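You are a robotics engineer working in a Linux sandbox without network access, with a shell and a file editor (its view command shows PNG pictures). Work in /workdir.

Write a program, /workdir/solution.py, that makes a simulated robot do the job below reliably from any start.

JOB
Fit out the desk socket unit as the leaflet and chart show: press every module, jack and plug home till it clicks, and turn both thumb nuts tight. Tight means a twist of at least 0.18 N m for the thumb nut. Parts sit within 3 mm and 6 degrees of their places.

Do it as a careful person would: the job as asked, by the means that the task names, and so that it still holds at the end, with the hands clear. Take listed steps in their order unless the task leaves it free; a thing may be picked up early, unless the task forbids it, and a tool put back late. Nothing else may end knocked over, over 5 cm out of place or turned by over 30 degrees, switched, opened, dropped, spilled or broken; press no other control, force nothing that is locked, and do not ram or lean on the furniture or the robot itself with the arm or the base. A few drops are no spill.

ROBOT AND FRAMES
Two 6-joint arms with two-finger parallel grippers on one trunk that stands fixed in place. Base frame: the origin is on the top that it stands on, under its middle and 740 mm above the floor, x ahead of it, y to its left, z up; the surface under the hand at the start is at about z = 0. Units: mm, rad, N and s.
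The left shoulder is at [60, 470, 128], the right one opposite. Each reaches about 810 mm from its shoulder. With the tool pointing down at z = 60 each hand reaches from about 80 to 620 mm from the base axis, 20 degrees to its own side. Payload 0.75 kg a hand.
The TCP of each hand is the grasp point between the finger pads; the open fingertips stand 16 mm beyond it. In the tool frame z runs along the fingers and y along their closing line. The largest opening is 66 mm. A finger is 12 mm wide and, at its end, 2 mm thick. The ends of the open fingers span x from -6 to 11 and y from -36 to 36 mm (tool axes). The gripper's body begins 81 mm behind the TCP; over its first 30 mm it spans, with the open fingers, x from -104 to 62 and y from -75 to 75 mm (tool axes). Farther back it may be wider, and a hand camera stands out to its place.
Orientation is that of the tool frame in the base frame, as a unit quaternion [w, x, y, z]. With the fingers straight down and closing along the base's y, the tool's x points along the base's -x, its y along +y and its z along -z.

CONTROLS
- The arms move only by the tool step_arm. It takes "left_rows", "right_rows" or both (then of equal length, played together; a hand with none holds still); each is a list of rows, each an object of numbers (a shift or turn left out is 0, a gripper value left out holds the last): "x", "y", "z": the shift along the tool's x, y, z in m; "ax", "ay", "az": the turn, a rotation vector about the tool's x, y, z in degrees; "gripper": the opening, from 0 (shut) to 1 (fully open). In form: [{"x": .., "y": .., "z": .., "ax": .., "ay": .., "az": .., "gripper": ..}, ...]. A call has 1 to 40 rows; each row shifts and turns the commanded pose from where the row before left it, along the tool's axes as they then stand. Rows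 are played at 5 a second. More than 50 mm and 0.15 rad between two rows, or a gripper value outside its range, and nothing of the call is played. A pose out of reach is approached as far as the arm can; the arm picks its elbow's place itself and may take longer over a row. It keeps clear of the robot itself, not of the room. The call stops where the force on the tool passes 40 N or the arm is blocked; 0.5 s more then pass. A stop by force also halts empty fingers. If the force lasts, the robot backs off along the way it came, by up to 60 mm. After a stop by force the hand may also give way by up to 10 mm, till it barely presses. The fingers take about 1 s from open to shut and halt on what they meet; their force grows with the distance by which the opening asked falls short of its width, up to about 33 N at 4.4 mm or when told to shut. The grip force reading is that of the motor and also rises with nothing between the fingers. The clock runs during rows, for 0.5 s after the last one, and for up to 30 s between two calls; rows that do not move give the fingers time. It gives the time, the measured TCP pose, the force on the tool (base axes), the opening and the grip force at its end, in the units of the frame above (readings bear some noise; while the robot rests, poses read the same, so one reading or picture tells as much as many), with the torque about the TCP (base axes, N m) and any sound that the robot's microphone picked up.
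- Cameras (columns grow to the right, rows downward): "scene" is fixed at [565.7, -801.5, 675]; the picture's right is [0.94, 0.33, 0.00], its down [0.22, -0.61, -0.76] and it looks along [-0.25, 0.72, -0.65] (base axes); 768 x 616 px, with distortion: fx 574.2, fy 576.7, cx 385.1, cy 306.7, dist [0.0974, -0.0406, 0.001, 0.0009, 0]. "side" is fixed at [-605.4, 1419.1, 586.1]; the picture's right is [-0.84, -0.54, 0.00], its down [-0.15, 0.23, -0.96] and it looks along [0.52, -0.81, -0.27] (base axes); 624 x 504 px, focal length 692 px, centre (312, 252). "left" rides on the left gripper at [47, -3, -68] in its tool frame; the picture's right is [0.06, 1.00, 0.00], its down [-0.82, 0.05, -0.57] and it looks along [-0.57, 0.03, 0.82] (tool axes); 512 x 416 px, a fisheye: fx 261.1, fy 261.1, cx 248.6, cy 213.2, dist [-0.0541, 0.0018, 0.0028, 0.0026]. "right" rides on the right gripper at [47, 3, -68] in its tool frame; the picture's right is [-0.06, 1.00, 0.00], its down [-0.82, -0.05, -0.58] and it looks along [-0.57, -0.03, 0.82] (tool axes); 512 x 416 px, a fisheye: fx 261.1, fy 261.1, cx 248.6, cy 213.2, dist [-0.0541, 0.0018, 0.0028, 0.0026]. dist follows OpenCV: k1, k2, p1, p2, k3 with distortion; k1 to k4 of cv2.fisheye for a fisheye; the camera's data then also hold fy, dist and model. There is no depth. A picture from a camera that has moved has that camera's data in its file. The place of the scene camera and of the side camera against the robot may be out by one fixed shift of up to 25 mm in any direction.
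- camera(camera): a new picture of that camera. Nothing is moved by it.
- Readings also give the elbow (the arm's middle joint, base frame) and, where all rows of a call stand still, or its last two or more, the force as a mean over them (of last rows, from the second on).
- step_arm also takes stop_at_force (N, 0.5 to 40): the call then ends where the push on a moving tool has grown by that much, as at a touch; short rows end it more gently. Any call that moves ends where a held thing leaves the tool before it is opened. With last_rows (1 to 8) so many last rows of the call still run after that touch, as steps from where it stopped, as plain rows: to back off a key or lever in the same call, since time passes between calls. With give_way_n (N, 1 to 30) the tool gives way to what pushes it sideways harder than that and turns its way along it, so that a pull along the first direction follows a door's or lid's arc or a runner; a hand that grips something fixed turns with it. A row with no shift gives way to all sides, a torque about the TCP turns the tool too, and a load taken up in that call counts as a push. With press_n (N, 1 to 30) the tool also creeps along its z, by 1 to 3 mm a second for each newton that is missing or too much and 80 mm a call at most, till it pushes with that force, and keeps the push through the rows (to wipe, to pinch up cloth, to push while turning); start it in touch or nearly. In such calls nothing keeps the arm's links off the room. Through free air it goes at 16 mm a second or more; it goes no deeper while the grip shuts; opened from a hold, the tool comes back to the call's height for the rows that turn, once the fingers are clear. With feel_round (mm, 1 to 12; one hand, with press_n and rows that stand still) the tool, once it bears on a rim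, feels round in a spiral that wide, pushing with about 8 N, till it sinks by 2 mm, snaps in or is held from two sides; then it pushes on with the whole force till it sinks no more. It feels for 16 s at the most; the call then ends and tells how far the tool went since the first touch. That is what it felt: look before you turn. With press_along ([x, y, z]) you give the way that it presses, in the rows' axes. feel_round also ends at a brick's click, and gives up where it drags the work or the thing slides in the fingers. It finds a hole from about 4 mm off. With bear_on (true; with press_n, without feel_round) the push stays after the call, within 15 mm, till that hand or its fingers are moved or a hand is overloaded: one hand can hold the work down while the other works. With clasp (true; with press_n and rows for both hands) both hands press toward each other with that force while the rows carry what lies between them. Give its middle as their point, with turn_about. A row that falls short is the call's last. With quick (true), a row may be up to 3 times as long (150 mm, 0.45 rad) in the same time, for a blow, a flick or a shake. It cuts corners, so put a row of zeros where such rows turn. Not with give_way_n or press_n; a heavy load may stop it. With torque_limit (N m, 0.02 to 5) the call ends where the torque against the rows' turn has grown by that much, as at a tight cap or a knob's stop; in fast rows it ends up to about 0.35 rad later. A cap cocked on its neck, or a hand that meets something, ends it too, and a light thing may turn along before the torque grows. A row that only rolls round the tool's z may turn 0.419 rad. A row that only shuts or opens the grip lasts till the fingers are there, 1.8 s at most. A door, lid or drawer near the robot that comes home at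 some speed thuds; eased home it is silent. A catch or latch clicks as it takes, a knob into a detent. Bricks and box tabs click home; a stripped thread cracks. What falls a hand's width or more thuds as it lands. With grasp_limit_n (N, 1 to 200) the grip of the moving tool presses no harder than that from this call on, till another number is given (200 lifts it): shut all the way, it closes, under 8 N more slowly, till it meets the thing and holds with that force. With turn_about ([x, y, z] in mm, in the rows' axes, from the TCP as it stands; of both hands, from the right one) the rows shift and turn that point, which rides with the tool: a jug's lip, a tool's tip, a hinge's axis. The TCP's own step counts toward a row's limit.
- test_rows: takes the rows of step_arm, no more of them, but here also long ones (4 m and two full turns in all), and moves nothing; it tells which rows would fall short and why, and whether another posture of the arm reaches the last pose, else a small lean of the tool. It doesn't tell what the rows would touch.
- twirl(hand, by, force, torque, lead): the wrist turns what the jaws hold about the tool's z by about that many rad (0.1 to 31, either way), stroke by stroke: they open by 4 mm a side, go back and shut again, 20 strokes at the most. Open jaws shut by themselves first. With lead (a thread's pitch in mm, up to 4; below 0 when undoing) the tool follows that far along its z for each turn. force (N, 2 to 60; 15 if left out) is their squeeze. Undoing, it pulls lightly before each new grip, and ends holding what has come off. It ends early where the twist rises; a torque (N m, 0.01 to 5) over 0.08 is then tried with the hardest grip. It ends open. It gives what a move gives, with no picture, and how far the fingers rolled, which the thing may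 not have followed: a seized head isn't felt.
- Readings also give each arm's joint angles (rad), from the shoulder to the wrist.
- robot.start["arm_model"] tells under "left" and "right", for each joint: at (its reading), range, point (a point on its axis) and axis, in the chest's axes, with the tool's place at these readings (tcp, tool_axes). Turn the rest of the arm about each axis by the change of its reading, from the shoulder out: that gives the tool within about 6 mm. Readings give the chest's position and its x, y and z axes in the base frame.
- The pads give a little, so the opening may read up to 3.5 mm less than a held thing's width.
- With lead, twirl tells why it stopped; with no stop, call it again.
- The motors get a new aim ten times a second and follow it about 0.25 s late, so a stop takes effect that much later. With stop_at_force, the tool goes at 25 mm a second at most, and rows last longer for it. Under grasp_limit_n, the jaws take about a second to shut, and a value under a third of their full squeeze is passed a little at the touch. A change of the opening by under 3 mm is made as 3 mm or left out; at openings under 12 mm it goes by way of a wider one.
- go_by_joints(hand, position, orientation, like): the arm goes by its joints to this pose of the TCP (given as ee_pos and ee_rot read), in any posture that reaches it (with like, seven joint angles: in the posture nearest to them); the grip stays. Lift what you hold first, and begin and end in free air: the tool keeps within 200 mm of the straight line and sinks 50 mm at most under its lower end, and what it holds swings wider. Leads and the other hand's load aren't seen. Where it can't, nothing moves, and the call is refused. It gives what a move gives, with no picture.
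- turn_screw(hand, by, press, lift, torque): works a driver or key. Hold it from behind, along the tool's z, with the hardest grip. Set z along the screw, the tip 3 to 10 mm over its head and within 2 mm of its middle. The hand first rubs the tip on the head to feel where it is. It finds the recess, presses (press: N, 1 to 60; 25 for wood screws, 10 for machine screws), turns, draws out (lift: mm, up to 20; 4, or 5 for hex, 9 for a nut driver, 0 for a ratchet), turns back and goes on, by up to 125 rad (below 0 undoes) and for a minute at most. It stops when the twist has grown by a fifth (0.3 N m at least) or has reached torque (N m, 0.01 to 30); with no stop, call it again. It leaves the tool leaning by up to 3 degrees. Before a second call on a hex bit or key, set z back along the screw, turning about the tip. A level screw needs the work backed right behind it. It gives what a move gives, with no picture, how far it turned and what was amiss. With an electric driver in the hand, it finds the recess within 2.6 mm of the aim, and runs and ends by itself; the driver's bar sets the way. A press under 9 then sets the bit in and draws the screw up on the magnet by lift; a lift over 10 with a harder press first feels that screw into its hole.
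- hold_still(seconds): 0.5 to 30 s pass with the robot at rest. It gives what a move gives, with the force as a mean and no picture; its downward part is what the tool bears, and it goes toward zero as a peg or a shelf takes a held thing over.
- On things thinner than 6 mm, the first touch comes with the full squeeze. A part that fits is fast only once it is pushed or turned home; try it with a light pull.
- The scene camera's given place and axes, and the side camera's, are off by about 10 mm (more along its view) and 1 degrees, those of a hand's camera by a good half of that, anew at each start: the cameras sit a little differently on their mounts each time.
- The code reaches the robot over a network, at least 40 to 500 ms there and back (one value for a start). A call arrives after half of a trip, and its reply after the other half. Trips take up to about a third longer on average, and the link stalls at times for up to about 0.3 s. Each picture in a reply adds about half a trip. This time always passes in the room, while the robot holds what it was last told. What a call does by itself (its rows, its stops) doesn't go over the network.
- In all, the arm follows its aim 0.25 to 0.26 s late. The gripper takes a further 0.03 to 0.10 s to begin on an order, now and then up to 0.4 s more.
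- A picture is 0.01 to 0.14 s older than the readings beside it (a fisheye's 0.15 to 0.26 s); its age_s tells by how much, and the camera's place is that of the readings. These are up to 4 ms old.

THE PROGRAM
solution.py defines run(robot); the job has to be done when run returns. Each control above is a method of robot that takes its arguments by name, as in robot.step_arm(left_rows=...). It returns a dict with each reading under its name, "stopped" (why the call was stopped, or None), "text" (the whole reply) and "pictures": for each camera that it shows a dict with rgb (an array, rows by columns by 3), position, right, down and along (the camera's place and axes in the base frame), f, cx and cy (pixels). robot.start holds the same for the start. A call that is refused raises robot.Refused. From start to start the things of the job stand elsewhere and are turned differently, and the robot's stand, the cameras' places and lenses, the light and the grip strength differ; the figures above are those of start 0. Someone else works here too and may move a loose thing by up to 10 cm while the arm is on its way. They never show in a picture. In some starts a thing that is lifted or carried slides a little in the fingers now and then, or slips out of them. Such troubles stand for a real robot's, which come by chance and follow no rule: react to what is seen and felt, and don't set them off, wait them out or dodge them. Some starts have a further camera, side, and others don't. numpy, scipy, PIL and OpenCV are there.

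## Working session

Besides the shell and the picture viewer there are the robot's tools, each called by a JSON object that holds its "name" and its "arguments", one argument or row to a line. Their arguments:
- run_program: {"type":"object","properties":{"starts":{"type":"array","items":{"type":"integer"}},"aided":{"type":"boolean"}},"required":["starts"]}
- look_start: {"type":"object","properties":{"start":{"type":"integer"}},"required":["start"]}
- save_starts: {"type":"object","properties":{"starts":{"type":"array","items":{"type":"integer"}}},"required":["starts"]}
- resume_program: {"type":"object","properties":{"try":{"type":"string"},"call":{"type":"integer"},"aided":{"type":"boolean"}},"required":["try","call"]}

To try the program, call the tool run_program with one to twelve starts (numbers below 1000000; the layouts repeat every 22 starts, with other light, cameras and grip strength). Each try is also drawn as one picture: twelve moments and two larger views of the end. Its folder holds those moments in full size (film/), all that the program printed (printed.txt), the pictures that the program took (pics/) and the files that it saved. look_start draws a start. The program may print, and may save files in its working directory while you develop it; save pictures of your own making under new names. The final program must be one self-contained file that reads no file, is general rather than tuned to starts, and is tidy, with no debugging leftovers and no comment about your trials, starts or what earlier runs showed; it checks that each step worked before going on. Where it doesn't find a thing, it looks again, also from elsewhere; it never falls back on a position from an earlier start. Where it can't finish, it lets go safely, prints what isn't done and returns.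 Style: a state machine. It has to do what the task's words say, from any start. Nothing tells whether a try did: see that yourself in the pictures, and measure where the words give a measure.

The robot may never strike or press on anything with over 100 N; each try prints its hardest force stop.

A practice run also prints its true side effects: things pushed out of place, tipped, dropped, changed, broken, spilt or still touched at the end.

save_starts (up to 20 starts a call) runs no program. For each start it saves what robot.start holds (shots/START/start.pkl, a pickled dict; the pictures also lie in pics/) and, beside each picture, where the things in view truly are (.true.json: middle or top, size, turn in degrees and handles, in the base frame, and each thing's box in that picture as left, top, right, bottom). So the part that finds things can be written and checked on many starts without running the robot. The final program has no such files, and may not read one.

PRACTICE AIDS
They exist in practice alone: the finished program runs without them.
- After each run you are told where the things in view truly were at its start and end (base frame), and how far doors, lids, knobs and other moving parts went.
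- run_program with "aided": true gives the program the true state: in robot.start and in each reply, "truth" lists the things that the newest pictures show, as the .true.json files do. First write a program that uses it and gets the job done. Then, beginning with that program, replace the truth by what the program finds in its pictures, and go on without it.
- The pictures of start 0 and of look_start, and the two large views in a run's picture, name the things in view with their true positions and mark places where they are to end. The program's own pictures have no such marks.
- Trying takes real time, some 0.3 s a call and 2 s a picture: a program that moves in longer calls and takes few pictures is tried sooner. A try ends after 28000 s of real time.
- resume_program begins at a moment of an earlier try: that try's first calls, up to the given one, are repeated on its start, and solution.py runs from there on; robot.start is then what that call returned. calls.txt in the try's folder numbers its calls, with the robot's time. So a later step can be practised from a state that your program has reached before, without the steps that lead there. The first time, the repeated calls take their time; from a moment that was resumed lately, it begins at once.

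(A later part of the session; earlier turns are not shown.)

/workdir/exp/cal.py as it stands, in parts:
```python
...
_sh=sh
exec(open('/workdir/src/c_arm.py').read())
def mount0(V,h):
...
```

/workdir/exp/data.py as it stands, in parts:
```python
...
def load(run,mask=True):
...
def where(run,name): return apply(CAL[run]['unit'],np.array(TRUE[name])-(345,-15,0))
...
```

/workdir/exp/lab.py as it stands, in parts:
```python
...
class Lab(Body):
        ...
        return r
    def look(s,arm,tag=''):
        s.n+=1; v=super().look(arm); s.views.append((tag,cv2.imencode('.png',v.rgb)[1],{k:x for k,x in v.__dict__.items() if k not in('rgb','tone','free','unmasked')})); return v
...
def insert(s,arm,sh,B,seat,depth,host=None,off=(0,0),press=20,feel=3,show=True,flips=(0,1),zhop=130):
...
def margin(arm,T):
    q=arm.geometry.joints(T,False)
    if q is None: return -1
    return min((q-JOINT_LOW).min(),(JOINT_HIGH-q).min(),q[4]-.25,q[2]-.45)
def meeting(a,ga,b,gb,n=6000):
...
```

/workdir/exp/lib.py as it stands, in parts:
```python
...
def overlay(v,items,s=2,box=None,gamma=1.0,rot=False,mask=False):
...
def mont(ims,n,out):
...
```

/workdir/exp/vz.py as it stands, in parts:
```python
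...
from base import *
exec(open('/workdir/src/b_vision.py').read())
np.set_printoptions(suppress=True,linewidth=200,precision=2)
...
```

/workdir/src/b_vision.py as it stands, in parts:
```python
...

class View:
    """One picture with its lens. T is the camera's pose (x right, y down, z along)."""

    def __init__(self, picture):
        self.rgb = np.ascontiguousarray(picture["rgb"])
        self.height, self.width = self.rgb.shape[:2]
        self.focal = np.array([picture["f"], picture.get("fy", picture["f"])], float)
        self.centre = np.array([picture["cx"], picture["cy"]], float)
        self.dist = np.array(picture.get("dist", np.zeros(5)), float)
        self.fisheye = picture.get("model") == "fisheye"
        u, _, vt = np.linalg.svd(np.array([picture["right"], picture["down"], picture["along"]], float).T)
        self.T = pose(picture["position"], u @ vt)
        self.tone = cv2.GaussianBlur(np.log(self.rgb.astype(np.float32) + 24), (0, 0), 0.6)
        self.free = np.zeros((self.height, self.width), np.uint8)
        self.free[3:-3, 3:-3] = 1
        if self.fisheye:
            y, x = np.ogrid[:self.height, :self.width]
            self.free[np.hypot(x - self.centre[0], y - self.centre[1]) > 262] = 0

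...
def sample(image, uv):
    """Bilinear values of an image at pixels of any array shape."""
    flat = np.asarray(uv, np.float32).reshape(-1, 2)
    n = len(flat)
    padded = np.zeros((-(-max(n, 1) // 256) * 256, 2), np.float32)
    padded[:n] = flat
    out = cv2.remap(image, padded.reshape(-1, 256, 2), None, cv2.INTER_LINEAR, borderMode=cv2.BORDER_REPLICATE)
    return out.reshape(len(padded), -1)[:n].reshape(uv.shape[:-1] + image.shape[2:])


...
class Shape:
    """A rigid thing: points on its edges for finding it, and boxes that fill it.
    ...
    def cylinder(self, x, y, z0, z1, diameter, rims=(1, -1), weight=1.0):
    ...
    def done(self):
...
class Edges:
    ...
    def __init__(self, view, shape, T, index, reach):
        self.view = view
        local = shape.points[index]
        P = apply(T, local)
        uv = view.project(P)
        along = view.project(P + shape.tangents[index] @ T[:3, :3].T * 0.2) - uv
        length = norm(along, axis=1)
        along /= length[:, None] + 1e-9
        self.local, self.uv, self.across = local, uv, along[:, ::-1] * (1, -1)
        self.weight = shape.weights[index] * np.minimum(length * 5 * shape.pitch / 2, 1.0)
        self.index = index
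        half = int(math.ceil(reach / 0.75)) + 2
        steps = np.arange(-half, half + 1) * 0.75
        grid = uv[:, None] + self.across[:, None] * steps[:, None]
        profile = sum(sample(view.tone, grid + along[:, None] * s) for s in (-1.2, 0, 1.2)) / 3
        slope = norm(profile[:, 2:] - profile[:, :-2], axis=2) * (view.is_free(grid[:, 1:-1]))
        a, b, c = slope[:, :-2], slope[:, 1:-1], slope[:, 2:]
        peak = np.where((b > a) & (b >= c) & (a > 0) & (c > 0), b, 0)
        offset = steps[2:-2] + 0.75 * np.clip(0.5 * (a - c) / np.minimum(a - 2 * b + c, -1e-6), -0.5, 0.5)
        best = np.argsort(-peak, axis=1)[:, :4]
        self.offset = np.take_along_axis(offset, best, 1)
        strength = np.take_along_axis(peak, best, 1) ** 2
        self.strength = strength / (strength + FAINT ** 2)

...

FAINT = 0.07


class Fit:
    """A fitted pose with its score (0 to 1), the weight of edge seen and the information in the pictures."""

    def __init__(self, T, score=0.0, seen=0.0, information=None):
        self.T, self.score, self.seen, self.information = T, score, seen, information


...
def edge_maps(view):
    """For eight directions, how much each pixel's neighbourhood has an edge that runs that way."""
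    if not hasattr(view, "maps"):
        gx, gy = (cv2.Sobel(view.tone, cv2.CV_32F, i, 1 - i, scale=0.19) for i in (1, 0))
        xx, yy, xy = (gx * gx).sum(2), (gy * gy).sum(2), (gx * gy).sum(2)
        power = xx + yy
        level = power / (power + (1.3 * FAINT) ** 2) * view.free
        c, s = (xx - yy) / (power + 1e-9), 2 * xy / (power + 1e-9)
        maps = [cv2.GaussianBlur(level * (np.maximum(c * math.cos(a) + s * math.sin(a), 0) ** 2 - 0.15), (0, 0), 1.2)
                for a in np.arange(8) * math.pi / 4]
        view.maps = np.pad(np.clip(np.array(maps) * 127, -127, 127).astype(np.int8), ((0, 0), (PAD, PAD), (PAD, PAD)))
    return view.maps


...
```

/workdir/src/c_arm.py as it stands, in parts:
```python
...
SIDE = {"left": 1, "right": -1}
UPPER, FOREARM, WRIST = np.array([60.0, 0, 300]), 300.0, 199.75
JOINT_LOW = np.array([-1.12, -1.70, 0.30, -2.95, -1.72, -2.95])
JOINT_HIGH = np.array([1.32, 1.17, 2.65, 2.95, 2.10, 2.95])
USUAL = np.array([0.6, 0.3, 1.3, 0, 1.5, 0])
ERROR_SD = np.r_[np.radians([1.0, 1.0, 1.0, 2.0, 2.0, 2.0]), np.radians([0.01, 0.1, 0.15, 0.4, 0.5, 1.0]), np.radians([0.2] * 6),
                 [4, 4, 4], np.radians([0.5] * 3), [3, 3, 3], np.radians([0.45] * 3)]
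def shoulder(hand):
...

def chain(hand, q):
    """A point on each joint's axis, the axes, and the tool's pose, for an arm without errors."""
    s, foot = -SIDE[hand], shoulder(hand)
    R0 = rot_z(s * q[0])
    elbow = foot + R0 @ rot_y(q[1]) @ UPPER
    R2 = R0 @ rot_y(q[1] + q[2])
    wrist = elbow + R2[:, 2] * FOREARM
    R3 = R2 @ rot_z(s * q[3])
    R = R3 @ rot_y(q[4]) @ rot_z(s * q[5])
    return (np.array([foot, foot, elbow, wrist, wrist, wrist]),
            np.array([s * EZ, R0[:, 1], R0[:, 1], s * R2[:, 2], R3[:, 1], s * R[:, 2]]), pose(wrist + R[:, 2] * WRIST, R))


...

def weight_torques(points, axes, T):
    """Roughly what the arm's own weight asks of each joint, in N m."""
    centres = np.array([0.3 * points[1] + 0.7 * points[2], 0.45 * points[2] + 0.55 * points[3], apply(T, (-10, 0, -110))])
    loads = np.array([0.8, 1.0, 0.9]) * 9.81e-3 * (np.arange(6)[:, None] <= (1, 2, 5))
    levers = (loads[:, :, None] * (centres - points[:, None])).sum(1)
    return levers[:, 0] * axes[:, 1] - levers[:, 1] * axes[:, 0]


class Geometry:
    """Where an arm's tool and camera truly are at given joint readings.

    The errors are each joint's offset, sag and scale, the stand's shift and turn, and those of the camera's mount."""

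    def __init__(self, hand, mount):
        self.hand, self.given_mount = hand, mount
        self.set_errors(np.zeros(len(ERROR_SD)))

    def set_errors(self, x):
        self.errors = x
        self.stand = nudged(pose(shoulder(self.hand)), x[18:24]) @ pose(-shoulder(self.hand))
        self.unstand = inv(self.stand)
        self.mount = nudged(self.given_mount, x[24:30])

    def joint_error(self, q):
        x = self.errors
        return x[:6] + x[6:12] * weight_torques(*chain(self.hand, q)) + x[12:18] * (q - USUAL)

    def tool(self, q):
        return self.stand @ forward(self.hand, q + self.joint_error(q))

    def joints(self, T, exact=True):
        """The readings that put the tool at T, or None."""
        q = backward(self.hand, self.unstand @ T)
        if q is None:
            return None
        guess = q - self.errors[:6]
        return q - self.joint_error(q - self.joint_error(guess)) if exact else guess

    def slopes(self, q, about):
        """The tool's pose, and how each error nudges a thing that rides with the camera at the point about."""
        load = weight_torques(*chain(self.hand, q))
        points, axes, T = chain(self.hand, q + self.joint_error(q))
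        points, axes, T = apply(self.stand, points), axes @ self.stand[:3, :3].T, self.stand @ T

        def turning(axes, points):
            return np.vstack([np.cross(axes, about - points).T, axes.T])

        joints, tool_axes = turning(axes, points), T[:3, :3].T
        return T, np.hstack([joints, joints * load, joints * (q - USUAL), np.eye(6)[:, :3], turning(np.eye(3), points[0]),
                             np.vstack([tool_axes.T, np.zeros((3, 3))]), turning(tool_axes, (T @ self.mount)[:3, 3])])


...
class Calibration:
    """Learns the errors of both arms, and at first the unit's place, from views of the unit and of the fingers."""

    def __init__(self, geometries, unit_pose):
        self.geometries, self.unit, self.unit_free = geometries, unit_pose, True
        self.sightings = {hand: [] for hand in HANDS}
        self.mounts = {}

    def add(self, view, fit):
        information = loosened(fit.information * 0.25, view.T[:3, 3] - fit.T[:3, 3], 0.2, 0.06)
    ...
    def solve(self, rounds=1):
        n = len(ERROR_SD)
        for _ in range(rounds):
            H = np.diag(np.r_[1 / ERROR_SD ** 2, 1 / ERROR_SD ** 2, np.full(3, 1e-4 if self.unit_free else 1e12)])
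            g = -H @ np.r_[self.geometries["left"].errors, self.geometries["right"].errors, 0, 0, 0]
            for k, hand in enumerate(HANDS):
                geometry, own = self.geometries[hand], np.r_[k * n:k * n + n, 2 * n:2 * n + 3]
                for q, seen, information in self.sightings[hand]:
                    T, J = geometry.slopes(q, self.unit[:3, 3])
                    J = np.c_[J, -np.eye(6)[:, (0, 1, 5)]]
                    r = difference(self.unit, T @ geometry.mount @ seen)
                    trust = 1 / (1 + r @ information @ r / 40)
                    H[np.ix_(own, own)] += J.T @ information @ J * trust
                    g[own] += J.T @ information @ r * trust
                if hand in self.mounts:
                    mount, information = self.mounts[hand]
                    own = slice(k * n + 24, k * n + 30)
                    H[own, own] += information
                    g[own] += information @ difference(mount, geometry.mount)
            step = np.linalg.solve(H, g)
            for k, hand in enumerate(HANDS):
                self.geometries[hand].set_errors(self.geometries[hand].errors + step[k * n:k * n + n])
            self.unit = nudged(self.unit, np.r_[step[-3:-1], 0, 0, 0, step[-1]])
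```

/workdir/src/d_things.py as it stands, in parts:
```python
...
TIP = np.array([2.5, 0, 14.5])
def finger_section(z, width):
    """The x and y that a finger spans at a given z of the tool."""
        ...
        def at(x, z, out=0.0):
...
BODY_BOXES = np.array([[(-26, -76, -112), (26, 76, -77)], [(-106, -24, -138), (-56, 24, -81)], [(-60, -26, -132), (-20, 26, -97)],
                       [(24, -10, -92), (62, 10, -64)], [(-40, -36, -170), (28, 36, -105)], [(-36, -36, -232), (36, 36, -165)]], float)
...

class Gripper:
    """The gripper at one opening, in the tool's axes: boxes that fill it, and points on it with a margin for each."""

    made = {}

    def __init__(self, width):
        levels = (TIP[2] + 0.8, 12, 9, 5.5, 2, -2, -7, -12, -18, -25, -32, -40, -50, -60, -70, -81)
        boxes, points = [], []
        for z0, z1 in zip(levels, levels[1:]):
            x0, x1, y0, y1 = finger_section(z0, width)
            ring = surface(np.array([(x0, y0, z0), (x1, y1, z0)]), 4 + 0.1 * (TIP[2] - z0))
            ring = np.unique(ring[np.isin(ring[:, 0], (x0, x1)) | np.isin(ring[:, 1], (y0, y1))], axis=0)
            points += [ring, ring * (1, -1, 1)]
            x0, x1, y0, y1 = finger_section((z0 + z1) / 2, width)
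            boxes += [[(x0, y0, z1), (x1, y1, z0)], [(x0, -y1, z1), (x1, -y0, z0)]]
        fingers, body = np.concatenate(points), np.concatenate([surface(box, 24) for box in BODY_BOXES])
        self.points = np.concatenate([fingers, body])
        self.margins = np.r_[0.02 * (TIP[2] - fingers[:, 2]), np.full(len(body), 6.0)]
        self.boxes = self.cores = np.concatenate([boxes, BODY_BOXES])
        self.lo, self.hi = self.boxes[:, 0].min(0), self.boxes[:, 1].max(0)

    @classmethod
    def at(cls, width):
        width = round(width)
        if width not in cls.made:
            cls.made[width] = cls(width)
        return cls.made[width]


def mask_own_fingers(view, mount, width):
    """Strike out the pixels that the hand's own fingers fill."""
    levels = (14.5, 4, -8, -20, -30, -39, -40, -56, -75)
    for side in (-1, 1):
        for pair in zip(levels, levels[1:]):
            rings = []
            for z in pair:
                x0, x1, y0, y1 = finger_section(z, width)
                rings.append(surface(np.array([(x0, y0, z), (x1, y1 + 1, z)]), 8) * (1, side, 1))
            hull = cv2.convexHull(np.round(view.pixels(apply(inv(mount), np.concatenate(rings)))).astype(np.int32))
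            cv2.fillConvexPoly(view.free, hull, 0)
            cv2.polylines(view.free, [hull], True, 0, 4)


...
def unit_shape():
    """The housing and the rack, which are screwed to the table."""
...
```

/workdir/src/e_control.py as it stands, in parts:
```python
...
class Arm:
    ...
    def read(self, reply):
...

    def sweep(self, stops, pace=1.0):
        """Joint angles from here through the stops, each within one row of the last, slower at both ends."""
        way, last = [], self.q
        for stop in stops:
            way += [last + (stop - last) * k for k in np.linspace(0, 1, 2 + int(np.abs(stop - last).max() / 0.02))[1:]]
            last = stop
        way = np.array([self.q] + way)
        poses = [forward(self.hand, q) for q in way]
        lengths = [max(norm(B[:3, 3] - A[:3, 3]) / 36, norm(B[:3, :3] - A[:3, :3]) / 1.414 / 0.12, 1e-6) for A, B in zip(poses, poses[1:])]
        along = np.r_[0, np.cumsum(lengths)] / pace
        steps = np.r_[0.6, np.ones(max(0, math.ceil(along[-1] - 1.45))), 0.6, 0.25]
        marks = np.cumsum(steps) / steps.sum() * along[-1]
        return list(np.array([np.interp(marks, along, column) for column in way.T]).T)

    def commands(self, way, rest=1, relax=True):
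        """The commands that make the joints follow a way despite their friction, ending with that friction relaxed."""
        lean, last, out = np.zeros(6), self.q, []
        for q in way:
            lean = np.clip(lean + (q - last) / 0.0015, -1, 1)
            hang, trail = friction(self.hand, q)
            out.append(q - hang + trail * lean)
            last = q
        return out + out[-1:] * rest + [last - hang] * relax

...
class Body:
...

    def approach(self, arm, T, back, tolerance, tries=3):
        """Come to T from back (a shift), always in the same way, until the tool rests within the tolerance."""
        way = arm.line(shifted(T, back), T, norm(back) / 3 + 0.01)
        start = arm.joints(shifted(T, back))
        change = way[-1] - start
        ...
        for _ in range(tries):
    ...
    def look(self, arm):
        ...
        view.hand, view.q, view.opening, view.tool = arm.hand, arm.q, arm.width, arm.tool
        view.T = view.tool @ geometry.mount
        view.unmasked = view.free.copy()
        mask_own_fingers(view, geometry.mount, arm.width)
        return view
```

View /workdir/v/a.png

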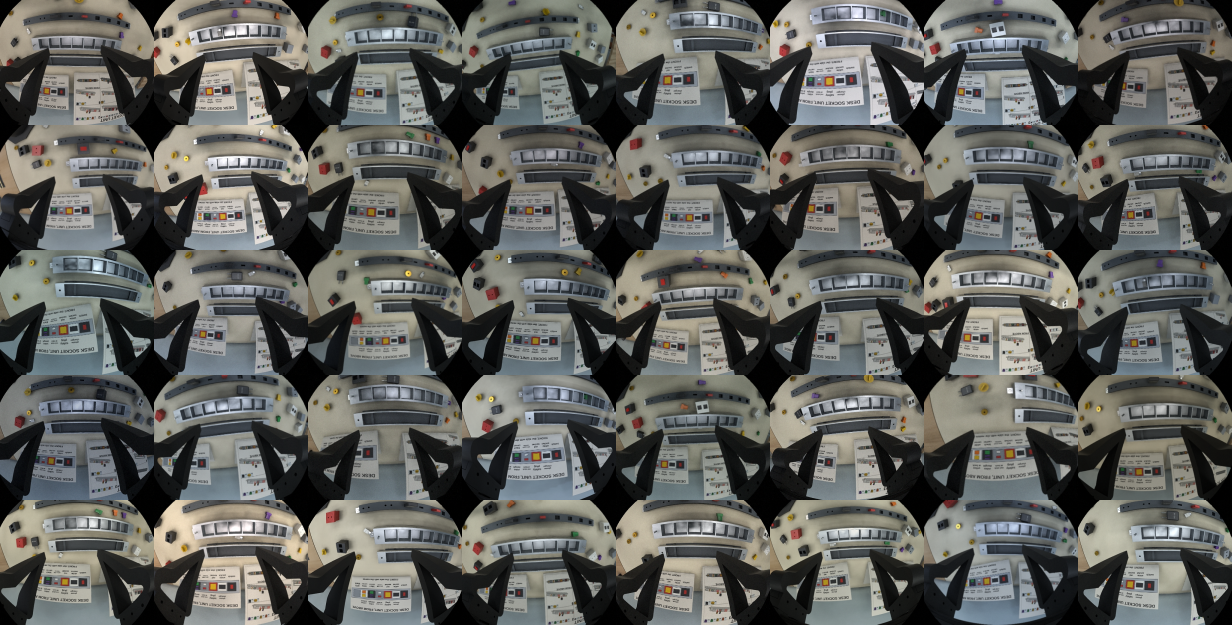

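```bash
cd /workdir; cat > /tmp/a.py <<'EOF'
import sys; sys.path.insert(0,'/workdir/exp')
from lib import *
s=pickle.load(open('/workdir/shots/0/start.pkl','rb'))
ims=[]
def wire(lo,hi,T=np.eye(4)):
    sh=Shape(3); sh.box(lo,hi); return sh.done(),T
def cyl(x,y,z0,z1,d):
    sh=Shape(3); sh.cylinder(x,y,z0,z1,d); return sh.done(),np.eye(4)
items=[cyl(0,0,0,48,90),cyl(60,-470,0,8,200),cyl(60,470,0,8,200),cyl(60,-470,0,100,110),cyl(60,470,0,100,110)]
v=View(s['pictures']['scene']); ims.append(overlay(v,items,1.2,(0,0,420,560),gamma=.6))
v=View(s['pictures']['side']); ims.append(overlay(v,items,1.3,(100,0,624,504),gamma=.6))
mont(ims,2,'/workdir/v/a.png')
import json
for k in (1,5,2,7,4):
    t=json.load(open(glob.glob(f'/workdir/shots/{k}/pics/*scene.true.json')[0]))
    t=t if isinstance(t,list) else t.get('things',t)
    for e in t:
        if (k==1 and 'receiver' in e['name']) or (k==5 and 'audio' in e['name']) or (k in(2,7) and 'charger' in e['name']) or (k==4 and 'video jack' in e['name']) or 'frame' in e['name']: print(k,e)
EOF
python /tmp/a.py
```

```text
1 {'name': 'top frame', 'centre': [445.0, -15.0, 17.0], 'size': [406.0, 58.0, 10.0], 'yaw': -90.0, 'tilt': 0, 'foot_top_z': [12.0, 22.0], 'box': [399, 229, 486, 390]}
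1 {'name': 'receiver dongle', 'centre': [347.0, -101.0, 8.0], 'size': [16.0, 8.0, 31.0], 'yaw': 92.0, 'tilt': 90, 'foot_top_z': [4.0, 12.0], 'box': [375, 317, 391, 326]}
5 {'name': 'top frame', 'centre': [395.0, 35.0, 17.0], 'size': [406.0, 58.0, 10.0], 'yaw': -90.0, 'tilt': 0, 'foot_top_z': [12.0, 22.0], 'box': [271, 222, 470, 331]}
5 {'name': 'audio jack', 'centre': [286.0, 78.0, 13.0], 'size': [21.0, 18.0, 29.0], 'yaw': -178.0, 'tilt': 84, 'foot_top_z': [2.0, 23.0], 'box': [382, 309, 397, 318]}
2 {'name': 'top frame', 'centre': [445.0, -65.0, 17.0], 'size': [406.0, 58.0, 10.0], 'yaw': -90.0, 'tilt': 0, 'foot_top_z': [12.0, 22.0], 'box': [361, 281, 488, 467]}
2 {'name': 'phone charger', 'centre': [282.0, -15.0, 23.0], 'size': [36.0, 23.0, 63.0], 'yaw': 90.0, 'tilt': 81, 'foot_top_z': [-3.0, 49.0], 'box': [356, 296, 385, 322]}
7 {'name': 'top frame', 'centre': [445.0, -65.0, 17.0], 'size': [406.0, 58.0, 10.0], 'yaw': -90.0, 'tilt': 0, 'foot_top_z': [12.0, 22.0], 'box': [354, 240, 551, 346]}
7 {'name': 'phone charger', 'centre': [342.0, -312.0, 13.0], 'size': [36.0, 23.0, 63.0], 'yaw': -167.0, 'tilt': 81, 'foot_top_z': [-3.0, 30.0], 'box': [530, 368, 550, 393]}
4 {'name': 'top frame', 'centre': [395.0, 35.0, 17.0], 'size': [406.0, 58.0, 10.0], 'yaw': -90.0, 'tilt': 0, 'foot_top_z': [12.0, 22.0], 'box': [380, 235, 531, 372]}
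4 {'name': 'video jack', 'centre': [295.0, 266.0, 11.0], 'size': [21.0, 18.0, 29.0], 'yaw': 176.0, 'tilt': 100, 'foot_top_z': [0.0, 23.0], 'box': [334, 245, 348, 256]}
```

View /workdir/v/a.png

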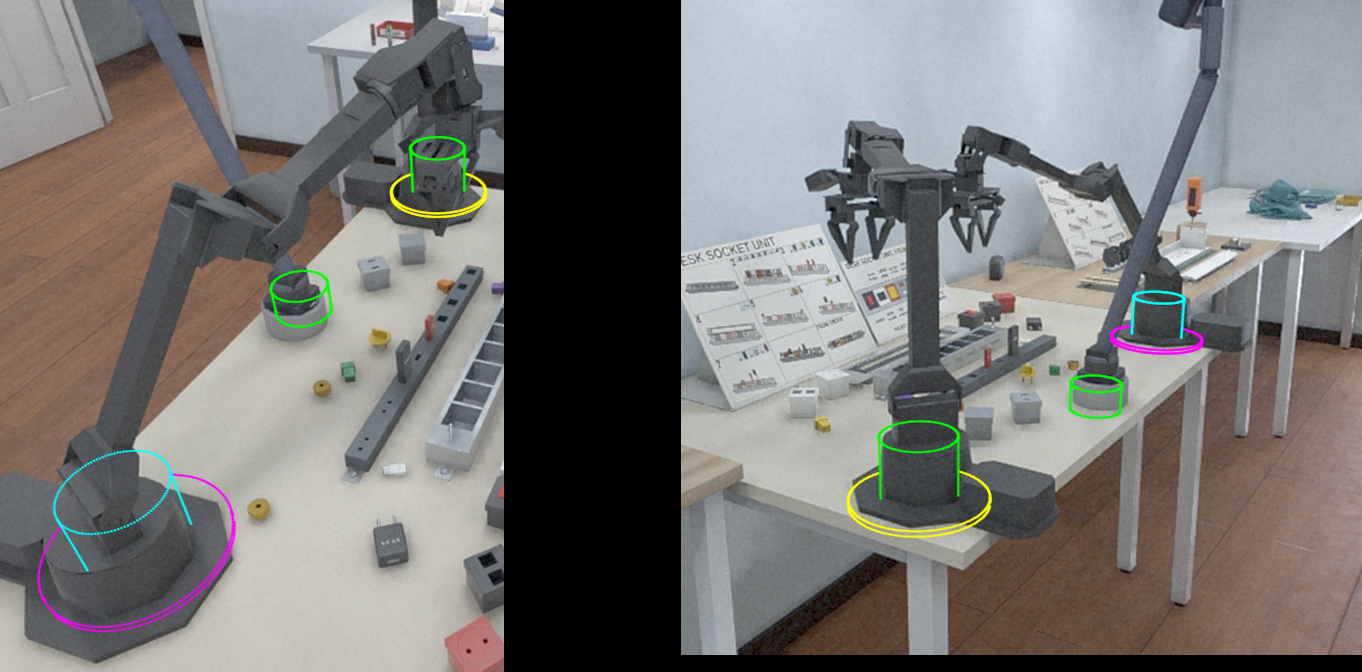

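```bash
cd /workdir; mkdir -p old; cp -r src old/src1; cp exp/lab.py exp/lib.py old/
cat > src/a_geom.py <<'EOF'
import itertools
import math

import cv2
import numpy as np

HANDS = ("left", "right")
EX, EY, EZ = np.eye(3)
norm = np.linalg.norm
rad = np.radians


# ---------------------------------------------------------------- poses (4 x 4, millimetres; also stacks of them)

def rot(axis, angle):
    R = np.zeros(np.shape(angle) + (3, 3))
    i, j = (axis + 1) % 3, (axis + 2) % 3
    R[..., axis, axis] = 1
    R[..., i, i] = R[..., j, j] = np.cos(angle)
    R[..., j, i] = np.sin(angle)
    R[..., i, j] = -R[..., j, i]
    return R


def rot_x(angle):
    return rot(0, angle)


def rot_y(angle):
    return rot(1, angle)


def rot_z(angle):
    return rot(2, angle)


def exp_rot(v):
    return cv2.Rodrigues(np.asarray(v, float))[0]


def log_rot(R):
    axis = np.array([R[2, 1] - R[1, 2], R[0, 2] - R[2, 0], R[1, 0] - R[0, 1]]) / 2
    cosine = (np.trace(R) - 1) / 2
    if cosine < -0.999:
        return cv2.Rodrigues(np.ascontiguousarray(R))[0].ravel()
    return unit(axis) * math.atan2(norm(axis), cosine)


def pose(p=(0, 0, 0), R=np.eye(3)):
    T = np.zeros(np.broadcast_shapes(np.shape(p)[:-1], R.shape[:-2]) + (4, 4))
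    T[..., :3, :3], T[..., :3, 3], T[..., 3, 3] = R, p, 1
    return T


def inv(T):
    R = np.swapaxes(T[..., :3, :3], -1, -2)
    return pose(-(R @ T[..., :3, 3:])[..., 0], R)


def apply(T, P):
    """Many points by one pose, or one point by many poses."""
    if T.ndim > 2:
        return T[..., :3, :3] @ np.asarray(P, float) + T[..., :3, 3]
    return np.asarray(P, float) @ T[:3, :3].T + T[:3, 3]


def shifted(T, d):
    return pose(T[..., :3, 3] + d, T[..., :3, :3])


def nudged(T, x):
    """T shifted by x[:3] and turned about its own origin by x[3:], both in the outer axes."""
    return pose(T[:3, 3] + x[:3], exp_rot(x[3:]) @ T[:3, :3])


def difference(A, B):
    """The nudge that takes B to A."""
    return np.r_[A[:3, 3] - B[:3, 3], log_rot(A[:3, :3] @ B[:3, :3].T)]


def unit(v):
    v = np.asarray(v, float)
    return v / (norm(v, axis=-1, keepdims=True) + 1e-12)


def angle_to(direction, axis):
    """Degrees between unit vectors and an axis."""
    return np.degrees(np.arccos(np.clip(direction @ axis, -1, 1)))


def circle_steps(degrees):
    return rad(np.arange(0, 360, degrees))


DOWN = np.diag([-1.0, 1.0, -1.0])
EOF
python - <<'EOF'
import re
p='/workdir/src/b_vision.py'; s=open(p).read()
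s=s.replace('''        self.rgb = np.ascontiguousarray(picture["rgb"])
        self.height, self.width = self.rgb.shape[:2]
''','''        self.height, self.width = picture["rgb"].shape[:2]
''')
s=s.replace('''        self.tone = cv2.GaussianBlur(np.log(self.rgb.astype(np.float32) + 24), (0, 0), 0.6)
''','''        tone = cv2.GaussianBlur(np.log1p(picture["rgb"].astype(np.float32) / 24), (0, 0), 0.6)
        self.tone = np.round(tone * TONES).astype(np.uint8)
''')
s=s.replace('''class View:
    """One picture with its lens. T is the camera's pose (x right, y down, z along)."""
''','''TONES = 100
FAINT = 0.07


class View:
    """One picture, in logarithmic tones, with its lens. T is the camera's pose (x right, y down, z along)."""
''')
s=s.replace('''FAINT = 0.07


class Fit''','class Fit')
s=s.replace('''reshape(uv.shape[:-1] + image.shape[2:])''','''reshape(uv.shape[:-1] + image.shape[2:]).astype(np.float32)''')
s=s.replace("for s in (-1.2, 0, 1.2)) / 3","for s in (-1.2, 0, 1.2)) / (3 * TONES)")
s=s.replace("scale=0.19)","scale=0.19 / TONES)")
open(p,'w').write(s)
p='/workdir/src/c_arm.py'; s=open(p).read()
a=s.index('JOINT_LOW ='); b=s.index('USUAL =')
s=s[:a]+'''JOINT_LOW = np.array([-1.12, -1.70, 0.40, -2.95, 0.22, -3.0])
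JOINT_HIGH = np.array([1.32, 1.17, 2.65, 2.95, 2.10, 3.0])
'''+s[b:]
a=s.index('def chain'); b=s.index('def weight_torques')
s=s[:a]+'''def links(hand, q):
    """The poses of the upper arm, the forearm and the tool, for an arm without errors."""
    s, q = -SIDE[hand], np.moveaxis(q, -1, 0)
    upper = pose(shoulder(hand), rot_z(s * q[0]) @ rot_y(q[1]))
    forearm = upper @ pose(UPPER, rot_y(q[2]) @ rot_z(s * q[3]))
    return upper, forearm, forearm @ pose(EZ * FOREARM, rot_y(q[4])) @ pose(EZ * WRIST, rot_z(s * q[5]))


def forward(hand, q):
    return links(hand, q)[2]


def chain(hand, q):
    """A point on each joint's axis, the axes, and the tool's pose."""
    s, (upper, forearm, T) = -SIDE[hand], links(hand, q)
    foot, elbow, wrist = upper[:3, 3], forearm[:3, 3], T[:3, 3] - WRIST * T[:3, 2]
    return (np.array([foot, foot, elbow, wrist, wrist, wrist]),
            np.array([s * EZ, upper[:3, 1], upper[:3, 1], s * forearm[:3, 2], forearm[:3, 1], s * T[:3, 2]]), T)


def backward(hand, T):
    """The joint angles (elbow up, wrist bent down) for tool poses; NaN where out of reach."""
    s = -SIDE[hand]
    w = T[..., :3, 3] - T[..., :3, 2] * WRIST - shoulder(hand)
    upper, offset = math.hypot(UPPER[0], UPPER[2]), math.atan2(UPPER[0], UPPER[2])
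    c = ((w * w).sum(-1) - upper ** 2 - FOREARM ** 2) / (2 * upper * FOREARM)
    bend, swing = np.arccos(np.where(np.abs(c) > 1, np.nan, c)), np.arctan2(w[..., 1], w[..., 0])
    lean = np.arctan2(norm(w[..., :2], axis=-1), w[..., 2]) - np.arctan2(FOREARM * np.sin(bend), upper + FOREARM * c)
    M = rot_y(-lean - bend) @ rot_z(-swing) @ T[..., :3, :3]
    return np.stack([s * swing, lean - offset, bend + offset, s * np.arctan2(M[..., 1, 2], M[..., 0, 2]),
                     np.arccos(np.clip(M[..., 2, 2], -1, 1)), s * np.arctan2(M[..., 2, 1], -M[..., 2, 0])], -1)


def strain(q):
    """A cost for joints near their ends; infinite beyond them."""
    room = np.nan_to_num(np.minimum(q - JOINT_LOW, JOINT_HIGH - q), nan=-1)
    cost = 3 * np.exp(-np.maximum(room, 0) / (0.03, 0.05, 0.06, 0.1, 0.1, 0.08)).sum(-1)
    return np.where(room.min(-1) > 0, cost + 0.1 * np.nan_to_num(q[..., 3]) ** 2, np.inf)


'''+s[b:]
a=s.index('class Geometry'); b=s.index('    def slopes')
s=s[:a]+'''class Geometry:
    """Where an arm's camera and fingers truly are at given joint readings.

    The errors are each joint's offset, sag and scale, the stand's shift and turn, and those of the camera's mount.
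    eye is the camera's pose against the fingers, as the camera itself sees them."""

    def __init__(self, hand, mount):
        self.hand, self.given_mount, self.eye = hand, mount, mount
        self.set_errors(np.zeros(len(ERROR_SD)))

    def set_errors(self, x):
        self.errors = x
        self.stand = nudged(pose(shoulder(self.hand)), x[18:24]) @ pose(-shoulder(self.hand))
        self.mount = nudged(self.given_mount, x[24:30])
        self.fingers = self.mount @ inv(self.eye)

    def joint_error(self, q):
        x = self.errors
        return x[:6] + x[6:12] * weight_torques(*chain(self.hand, q)) + x[12:18] * (q - USUAL)

    def tool(self, q):
        return self.stand @ forward(self.hand, q + self.joint_error(q)) @ self.fingers

    def rough_links(self, q):
        upper, forearm, T = links(self.hand, q + self.errors[:6] + self.errors[12:18] * (q - USUAL))
        return self.stand @ upper, self.stand @ forearm, self.stand @ T @ self.fingers

    def rough_joints(self, T):
        q = backward(self.hand, inv(self.stand) @ T @ inv(self.fingers)) - self.errors[:6]
        return q - self.errors[12:18] * (q - USUAL)

    def joints(self, T):
        """The readings that put the tool at T; NaN where out of reach."""
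        q = backward(self.hand, inv(self.stand) @ T @ inv(self.fingers))
        return q - self.joint_error(q - self.joint_error(q - self.errors[:6]))

'''+s[b:]
s=s.replace('''        self.mounts = {}
''','')
a=s.index('                if hand in self.mounts'); b=s.index('            step = np.linalg.solve')
s=s[:a]+s[b:]
s=s.replace("from views of the unit and of the fingers","from views of the unit")
open(p,'w').write(s)

p='/workdir/src/d_things.py'; s=open(p).read()
a=s.index('class Gripper'); b=s.index('def mask_own_fingers')
s=s[:a]+'''def finger_corners(width, levels):
    """The eight corners of each piece of the two fingers, cut at the levels."""
    pieces = []
    for side, pair in itertools.product((-1, 1), zip(levels, levels[1:])):
        sections = [finger_section(z, width) for z in pair]
        pieces.append([(sections[k][i], side * sections[k][2 + j], pair[k]) for i, j, k in np.ndindex(2, 2, 2)])
    return np.array(pieces)


'''+s[b:]
open(p,'w').write(s)
EOF
cat > src/f_room.py <<'EOF'


# ---------------------------------------------------------------- clearance between solids

def box_corners(boxes):
    return np.stack([boxes[:, pick, (0, 1, 2)] for pick in np.ndindex(2, 2, 2)], 1)


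class Hulls:
    """Convex pieces that move together, each given by eight corners, with a margin to keep round each."""

    def __init__(self, corners, margins):
        self.corners, self.margins = corners, np.broadcast_to(margins, len(corners))
        cube = corners.reshape(-1, 2, 2, 2, 3)
        faces = [np.take(cube, side, axis) for axis in (1, 2, 3) for side in (0, 1)]
        self.normals = unit(np.stack([np.cross(f[:, 1, 1] - f[:, 0, 0], f[:, 1, 0] - f[:, 0, 1]) for f in faces], 1))
        self.edges = unit(np.stack([(faces[k + 1] - faces[k]).sum((1, 2)) for k in (0, 2, 4)], 1))
        self.centres = corners.mean(1)
        self.radii = norm(corners - self.centres[:, None], axis=2).max(1) + self.margins

    def __add__(self, other):
        return Hulls(np.concatenate([self.corners, other.corners]), np.r_[self.margins, other.margins])


class Blocks:
    """Boxes that stand in the way, from a list of (boxes, pose, margin)."""

    def __init__(self, groups):
        self.back = np.concatenate([inv(T @ pose(boxes.mean(1))) for boxes, T, _ in groups])
        self.half = np.concatenate([(boxes[:, 1] - boxes[:, 0]) / 2 for boxes, _, _ in groups])
        self.margins = np.concatenate([np.broadcast_to(margin, len(boxes)) for boxes, _, margin in groups])


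def box_distance(local, half):
    return norm(np.maximum(np.abs(local) - half, 0), axis=-1)


def clearance(hulls, poses, blocks, enough):
    """For each pose of the hulls, the least gap to the blocks (negative when they overlap), up to enough."""
    out = np.full(len(poses), float(enough))
    for first in range(0, len(poses), 40):
        T = poses[first:first + 40]
        centres = hulls.centres @ T[:, :3, :3].transpose(0, 2, 1) + T[:, None, :3, 3]
        middle = centres.mean((0, 1))
        span = (norm(centres - middle, axis=2) + hulls.radii).max()
        near = np.flatnonzero(box_distance(apply(blocks.back, middle), blocks.half) - blocks.margins < span + enough)
        local = (centres @ blocks.back[near, :3, :3].reshape(-1, 3).T).reshape(centres.shape[:2] + (-1, 3)) + blocks.back[near, :3, 3]
        n, p, b = np.nonzero(box_distance(local, blocks.half[near]) - blocks.margins[near] - hulls.radii[:, None] < enough)
        b = near[b]
        M = blocks.back[b] @ T[n]
        R = M[:, :3, :3].transpose(0, 2, 1)
        across = np.cross((hulls.edges[p] @ R)[:, :, None], np.eye(3)).reshape(-1, 9, 3)
        axes = np.concatenate([np.broadcast_to(np.eye(3), R.shape), hulls.normals[p] @ R, unit(across + 1e-6)], 1)
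        along = (hulls.corners[p] @ R + M[:, None, :3, 3]) @ axes.transpose(0, 2, 1)
        gaps = (np.maximum(along.min(1), -along.max(1)) - (np.abs(axes) @ blocks.half[b][:, :, None])[..., 0]).max(1)
        np.minimum.at(out, first + n, gaps - hulls.margins[p] - blocks.margins[b])
    return out


def gripper_hulls(width):
    fingers = finger_corners(width, (TIP[2] + 0.5, 2, -15, -31, -55, -81))
    return Hulls(np.concatenate([fingers, box_corners(BODY_BOXES)]), np.r_[(0, 0, 0.3, 1, 2) * 2, np.full(len(BODY_BOXES), 5)])


def gripper_boxes(width):
    fingers = finger_corners(width, (TIP[2] + 0.5, 9, 2, -7, -18, -31, -45, -62, -81))
    return np.concatenate([np.stack([fingers.min(1), fingers.max(1)], 1), BODY_BOXES])


def shape_hulls(shape, T, margin=0.0):
    return Hulls(apply(T, box_corners(shape.boxes)), margin)


UPPER_BOXES = np.array([[(-22, -32, -25), (22, 32, 322)], [(-22, -32, 278), (80, 32, 322)]], float)
FOREARM_BOXES = np.array([[(-28, -34, -20), (28, 34, 200)], [(-38, -38, 200), (38, 38, 325)]], float)
FOREARM_HULLS = Hulls(box_corners(FOREARM_BOXES), 8)
UPPER_BLOCKS = Blocks([(UPPER_BOXES, pose(), 12)])


def round_boxes(radius, z0, z1):
    """Boxes that together cover an upright cylinder."""
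    return np.array([[(-radius * u, -radius * v, z0), (radius * u, radius * v, z1)] for u, v in ((1, 0.45), (0.8, 0.8), (0.45, 1))])


TABLE = (np.array([[(-2000, -2000, -500), (2000, 2000, 0)]], float), pose(), 0)
TRUNK = [(np.concatenate([round_boxes(50, 0, 46), round_boxes(32, 46, 105)]), pose(), 3),
         (round_boxes(20, 0, 600), pose((0, 0, 90), rot_y(rad(-18))), 10)]
TRUNK += [(np.concatenate([round_boxes(104, 0, 8), round_boxes(70, 8, 82), round_boxes(55, 82, 160)]), pose(shoulder(hand) * (1, 1, 0)), 3)
          for hand in HANDS]
EOF
python - <<'EOF'
p='/workdir/src/e_control.py'; s=open(p).read()
s=s.replace('''        if q is None:
            raise''','''        if np.isnan(q).any():
            raise''')
a=s.index('    def sweep'); b=s.index('    def commands')
s=s[:a]+'''    def through(self, stops):
        """Joint angles, closely spaced, from here through the stops."""
        way = [self.q]
        for stop in stops:
            way += list(np.linspace(way[-1], stop, 2 + int(np.abs((stop - way[-1]) * (1, 1, 1, 0.5, 0.5, 0.3)).max() / 0.025))[1:])
        return np.array(way)

    def paced(self, way, gaps):
        """One set of joint angles a row along a way: slower at both ends and where the gaps to other things are small."""
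        T = forward(self.hand, way)
        lengths = np.maximum(norm(np.diff(T[:, :3, 3], axis=0), axis=1) / 38, norm(np.diff(T[:, :3, :3], axis=0), axis=(1, 2)) / 0.18)
        along = np.r_[0, np.cumsum(lengths / np.clip(np.minimum(gaps[1:], gaps[:-1]) / 24, 0.25, 1) + 1e-6)]
        steps = np.r_[0.6, np.ones(max(0, math.ceil(along[-1] - 1.45))), 0.6, 0.25]
        marks = np.cumsum(steps) / steps.sum() * along[-1]
        return list(np.array([np.interp(marks, along, column) for column in way.T]).T)

'''+s[b:]
a=s.index('    def approach'); b=s.index('    def look')
s=s[:a]+s[b:]
s=s.replace("view.T = view.tool @ geometry.mount","view.T = view.tool @ geometry.eye").replace("mask_own_fingers(view, geometry.mount, arm.width)","mask_own_fingers(view, geometry.eye, arm.width)")
open(p,'w').write(s)
EOF
cat > /tmp/a.py <<'EOF'
import sys; sys.path.insert(0,'/workdir/exp')
from lib import *
rng=np.random.default_rng(0)
q=rng.uniform(JOINT_LOW,JOINT_HIGH,(1000,6))*(1,.5,1,1,1,1)+(0,.5,0,0,0,0)
t=time.time(); T=forward('left',q); q2=backward('left',T); print(time.time()-t,np.nanmedian(np.abs(q-q2).max(1)),(np.abs(q-q2).max(1)>1e-6).mean())
t=time.time()
for i in range(100): chain('left',q[i])
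print((time.time()-t)*10,'ms')
U=unit_shape(); B=Blocks([TABLE]+TRUNK+[(U.boxes,pose((345,-15,0)),0)]); H=gripper_hulls(30)
Ts=np.array([tool((300,0,z),a,t) for z in (20,40,60,100) for a in range(0,360,10) for t in (0,20,40)])
t=time.time(); c=clearance(H,Ts,B,15); print(len(Ts),time.time()-t,c[::27])
EOF
python /tmp/a.py
```

```text
0.0016720294952392578 4.440892098500626e-16 0.001
0.07943153381347656 ms
432 0.03384900093078613 [ 0.08 -7.25  0.81 -7.25  7.25 -6.71  4.84 -6.71 14.13  7.    8.57  7.   15.   15.   15.   15.  ]
```

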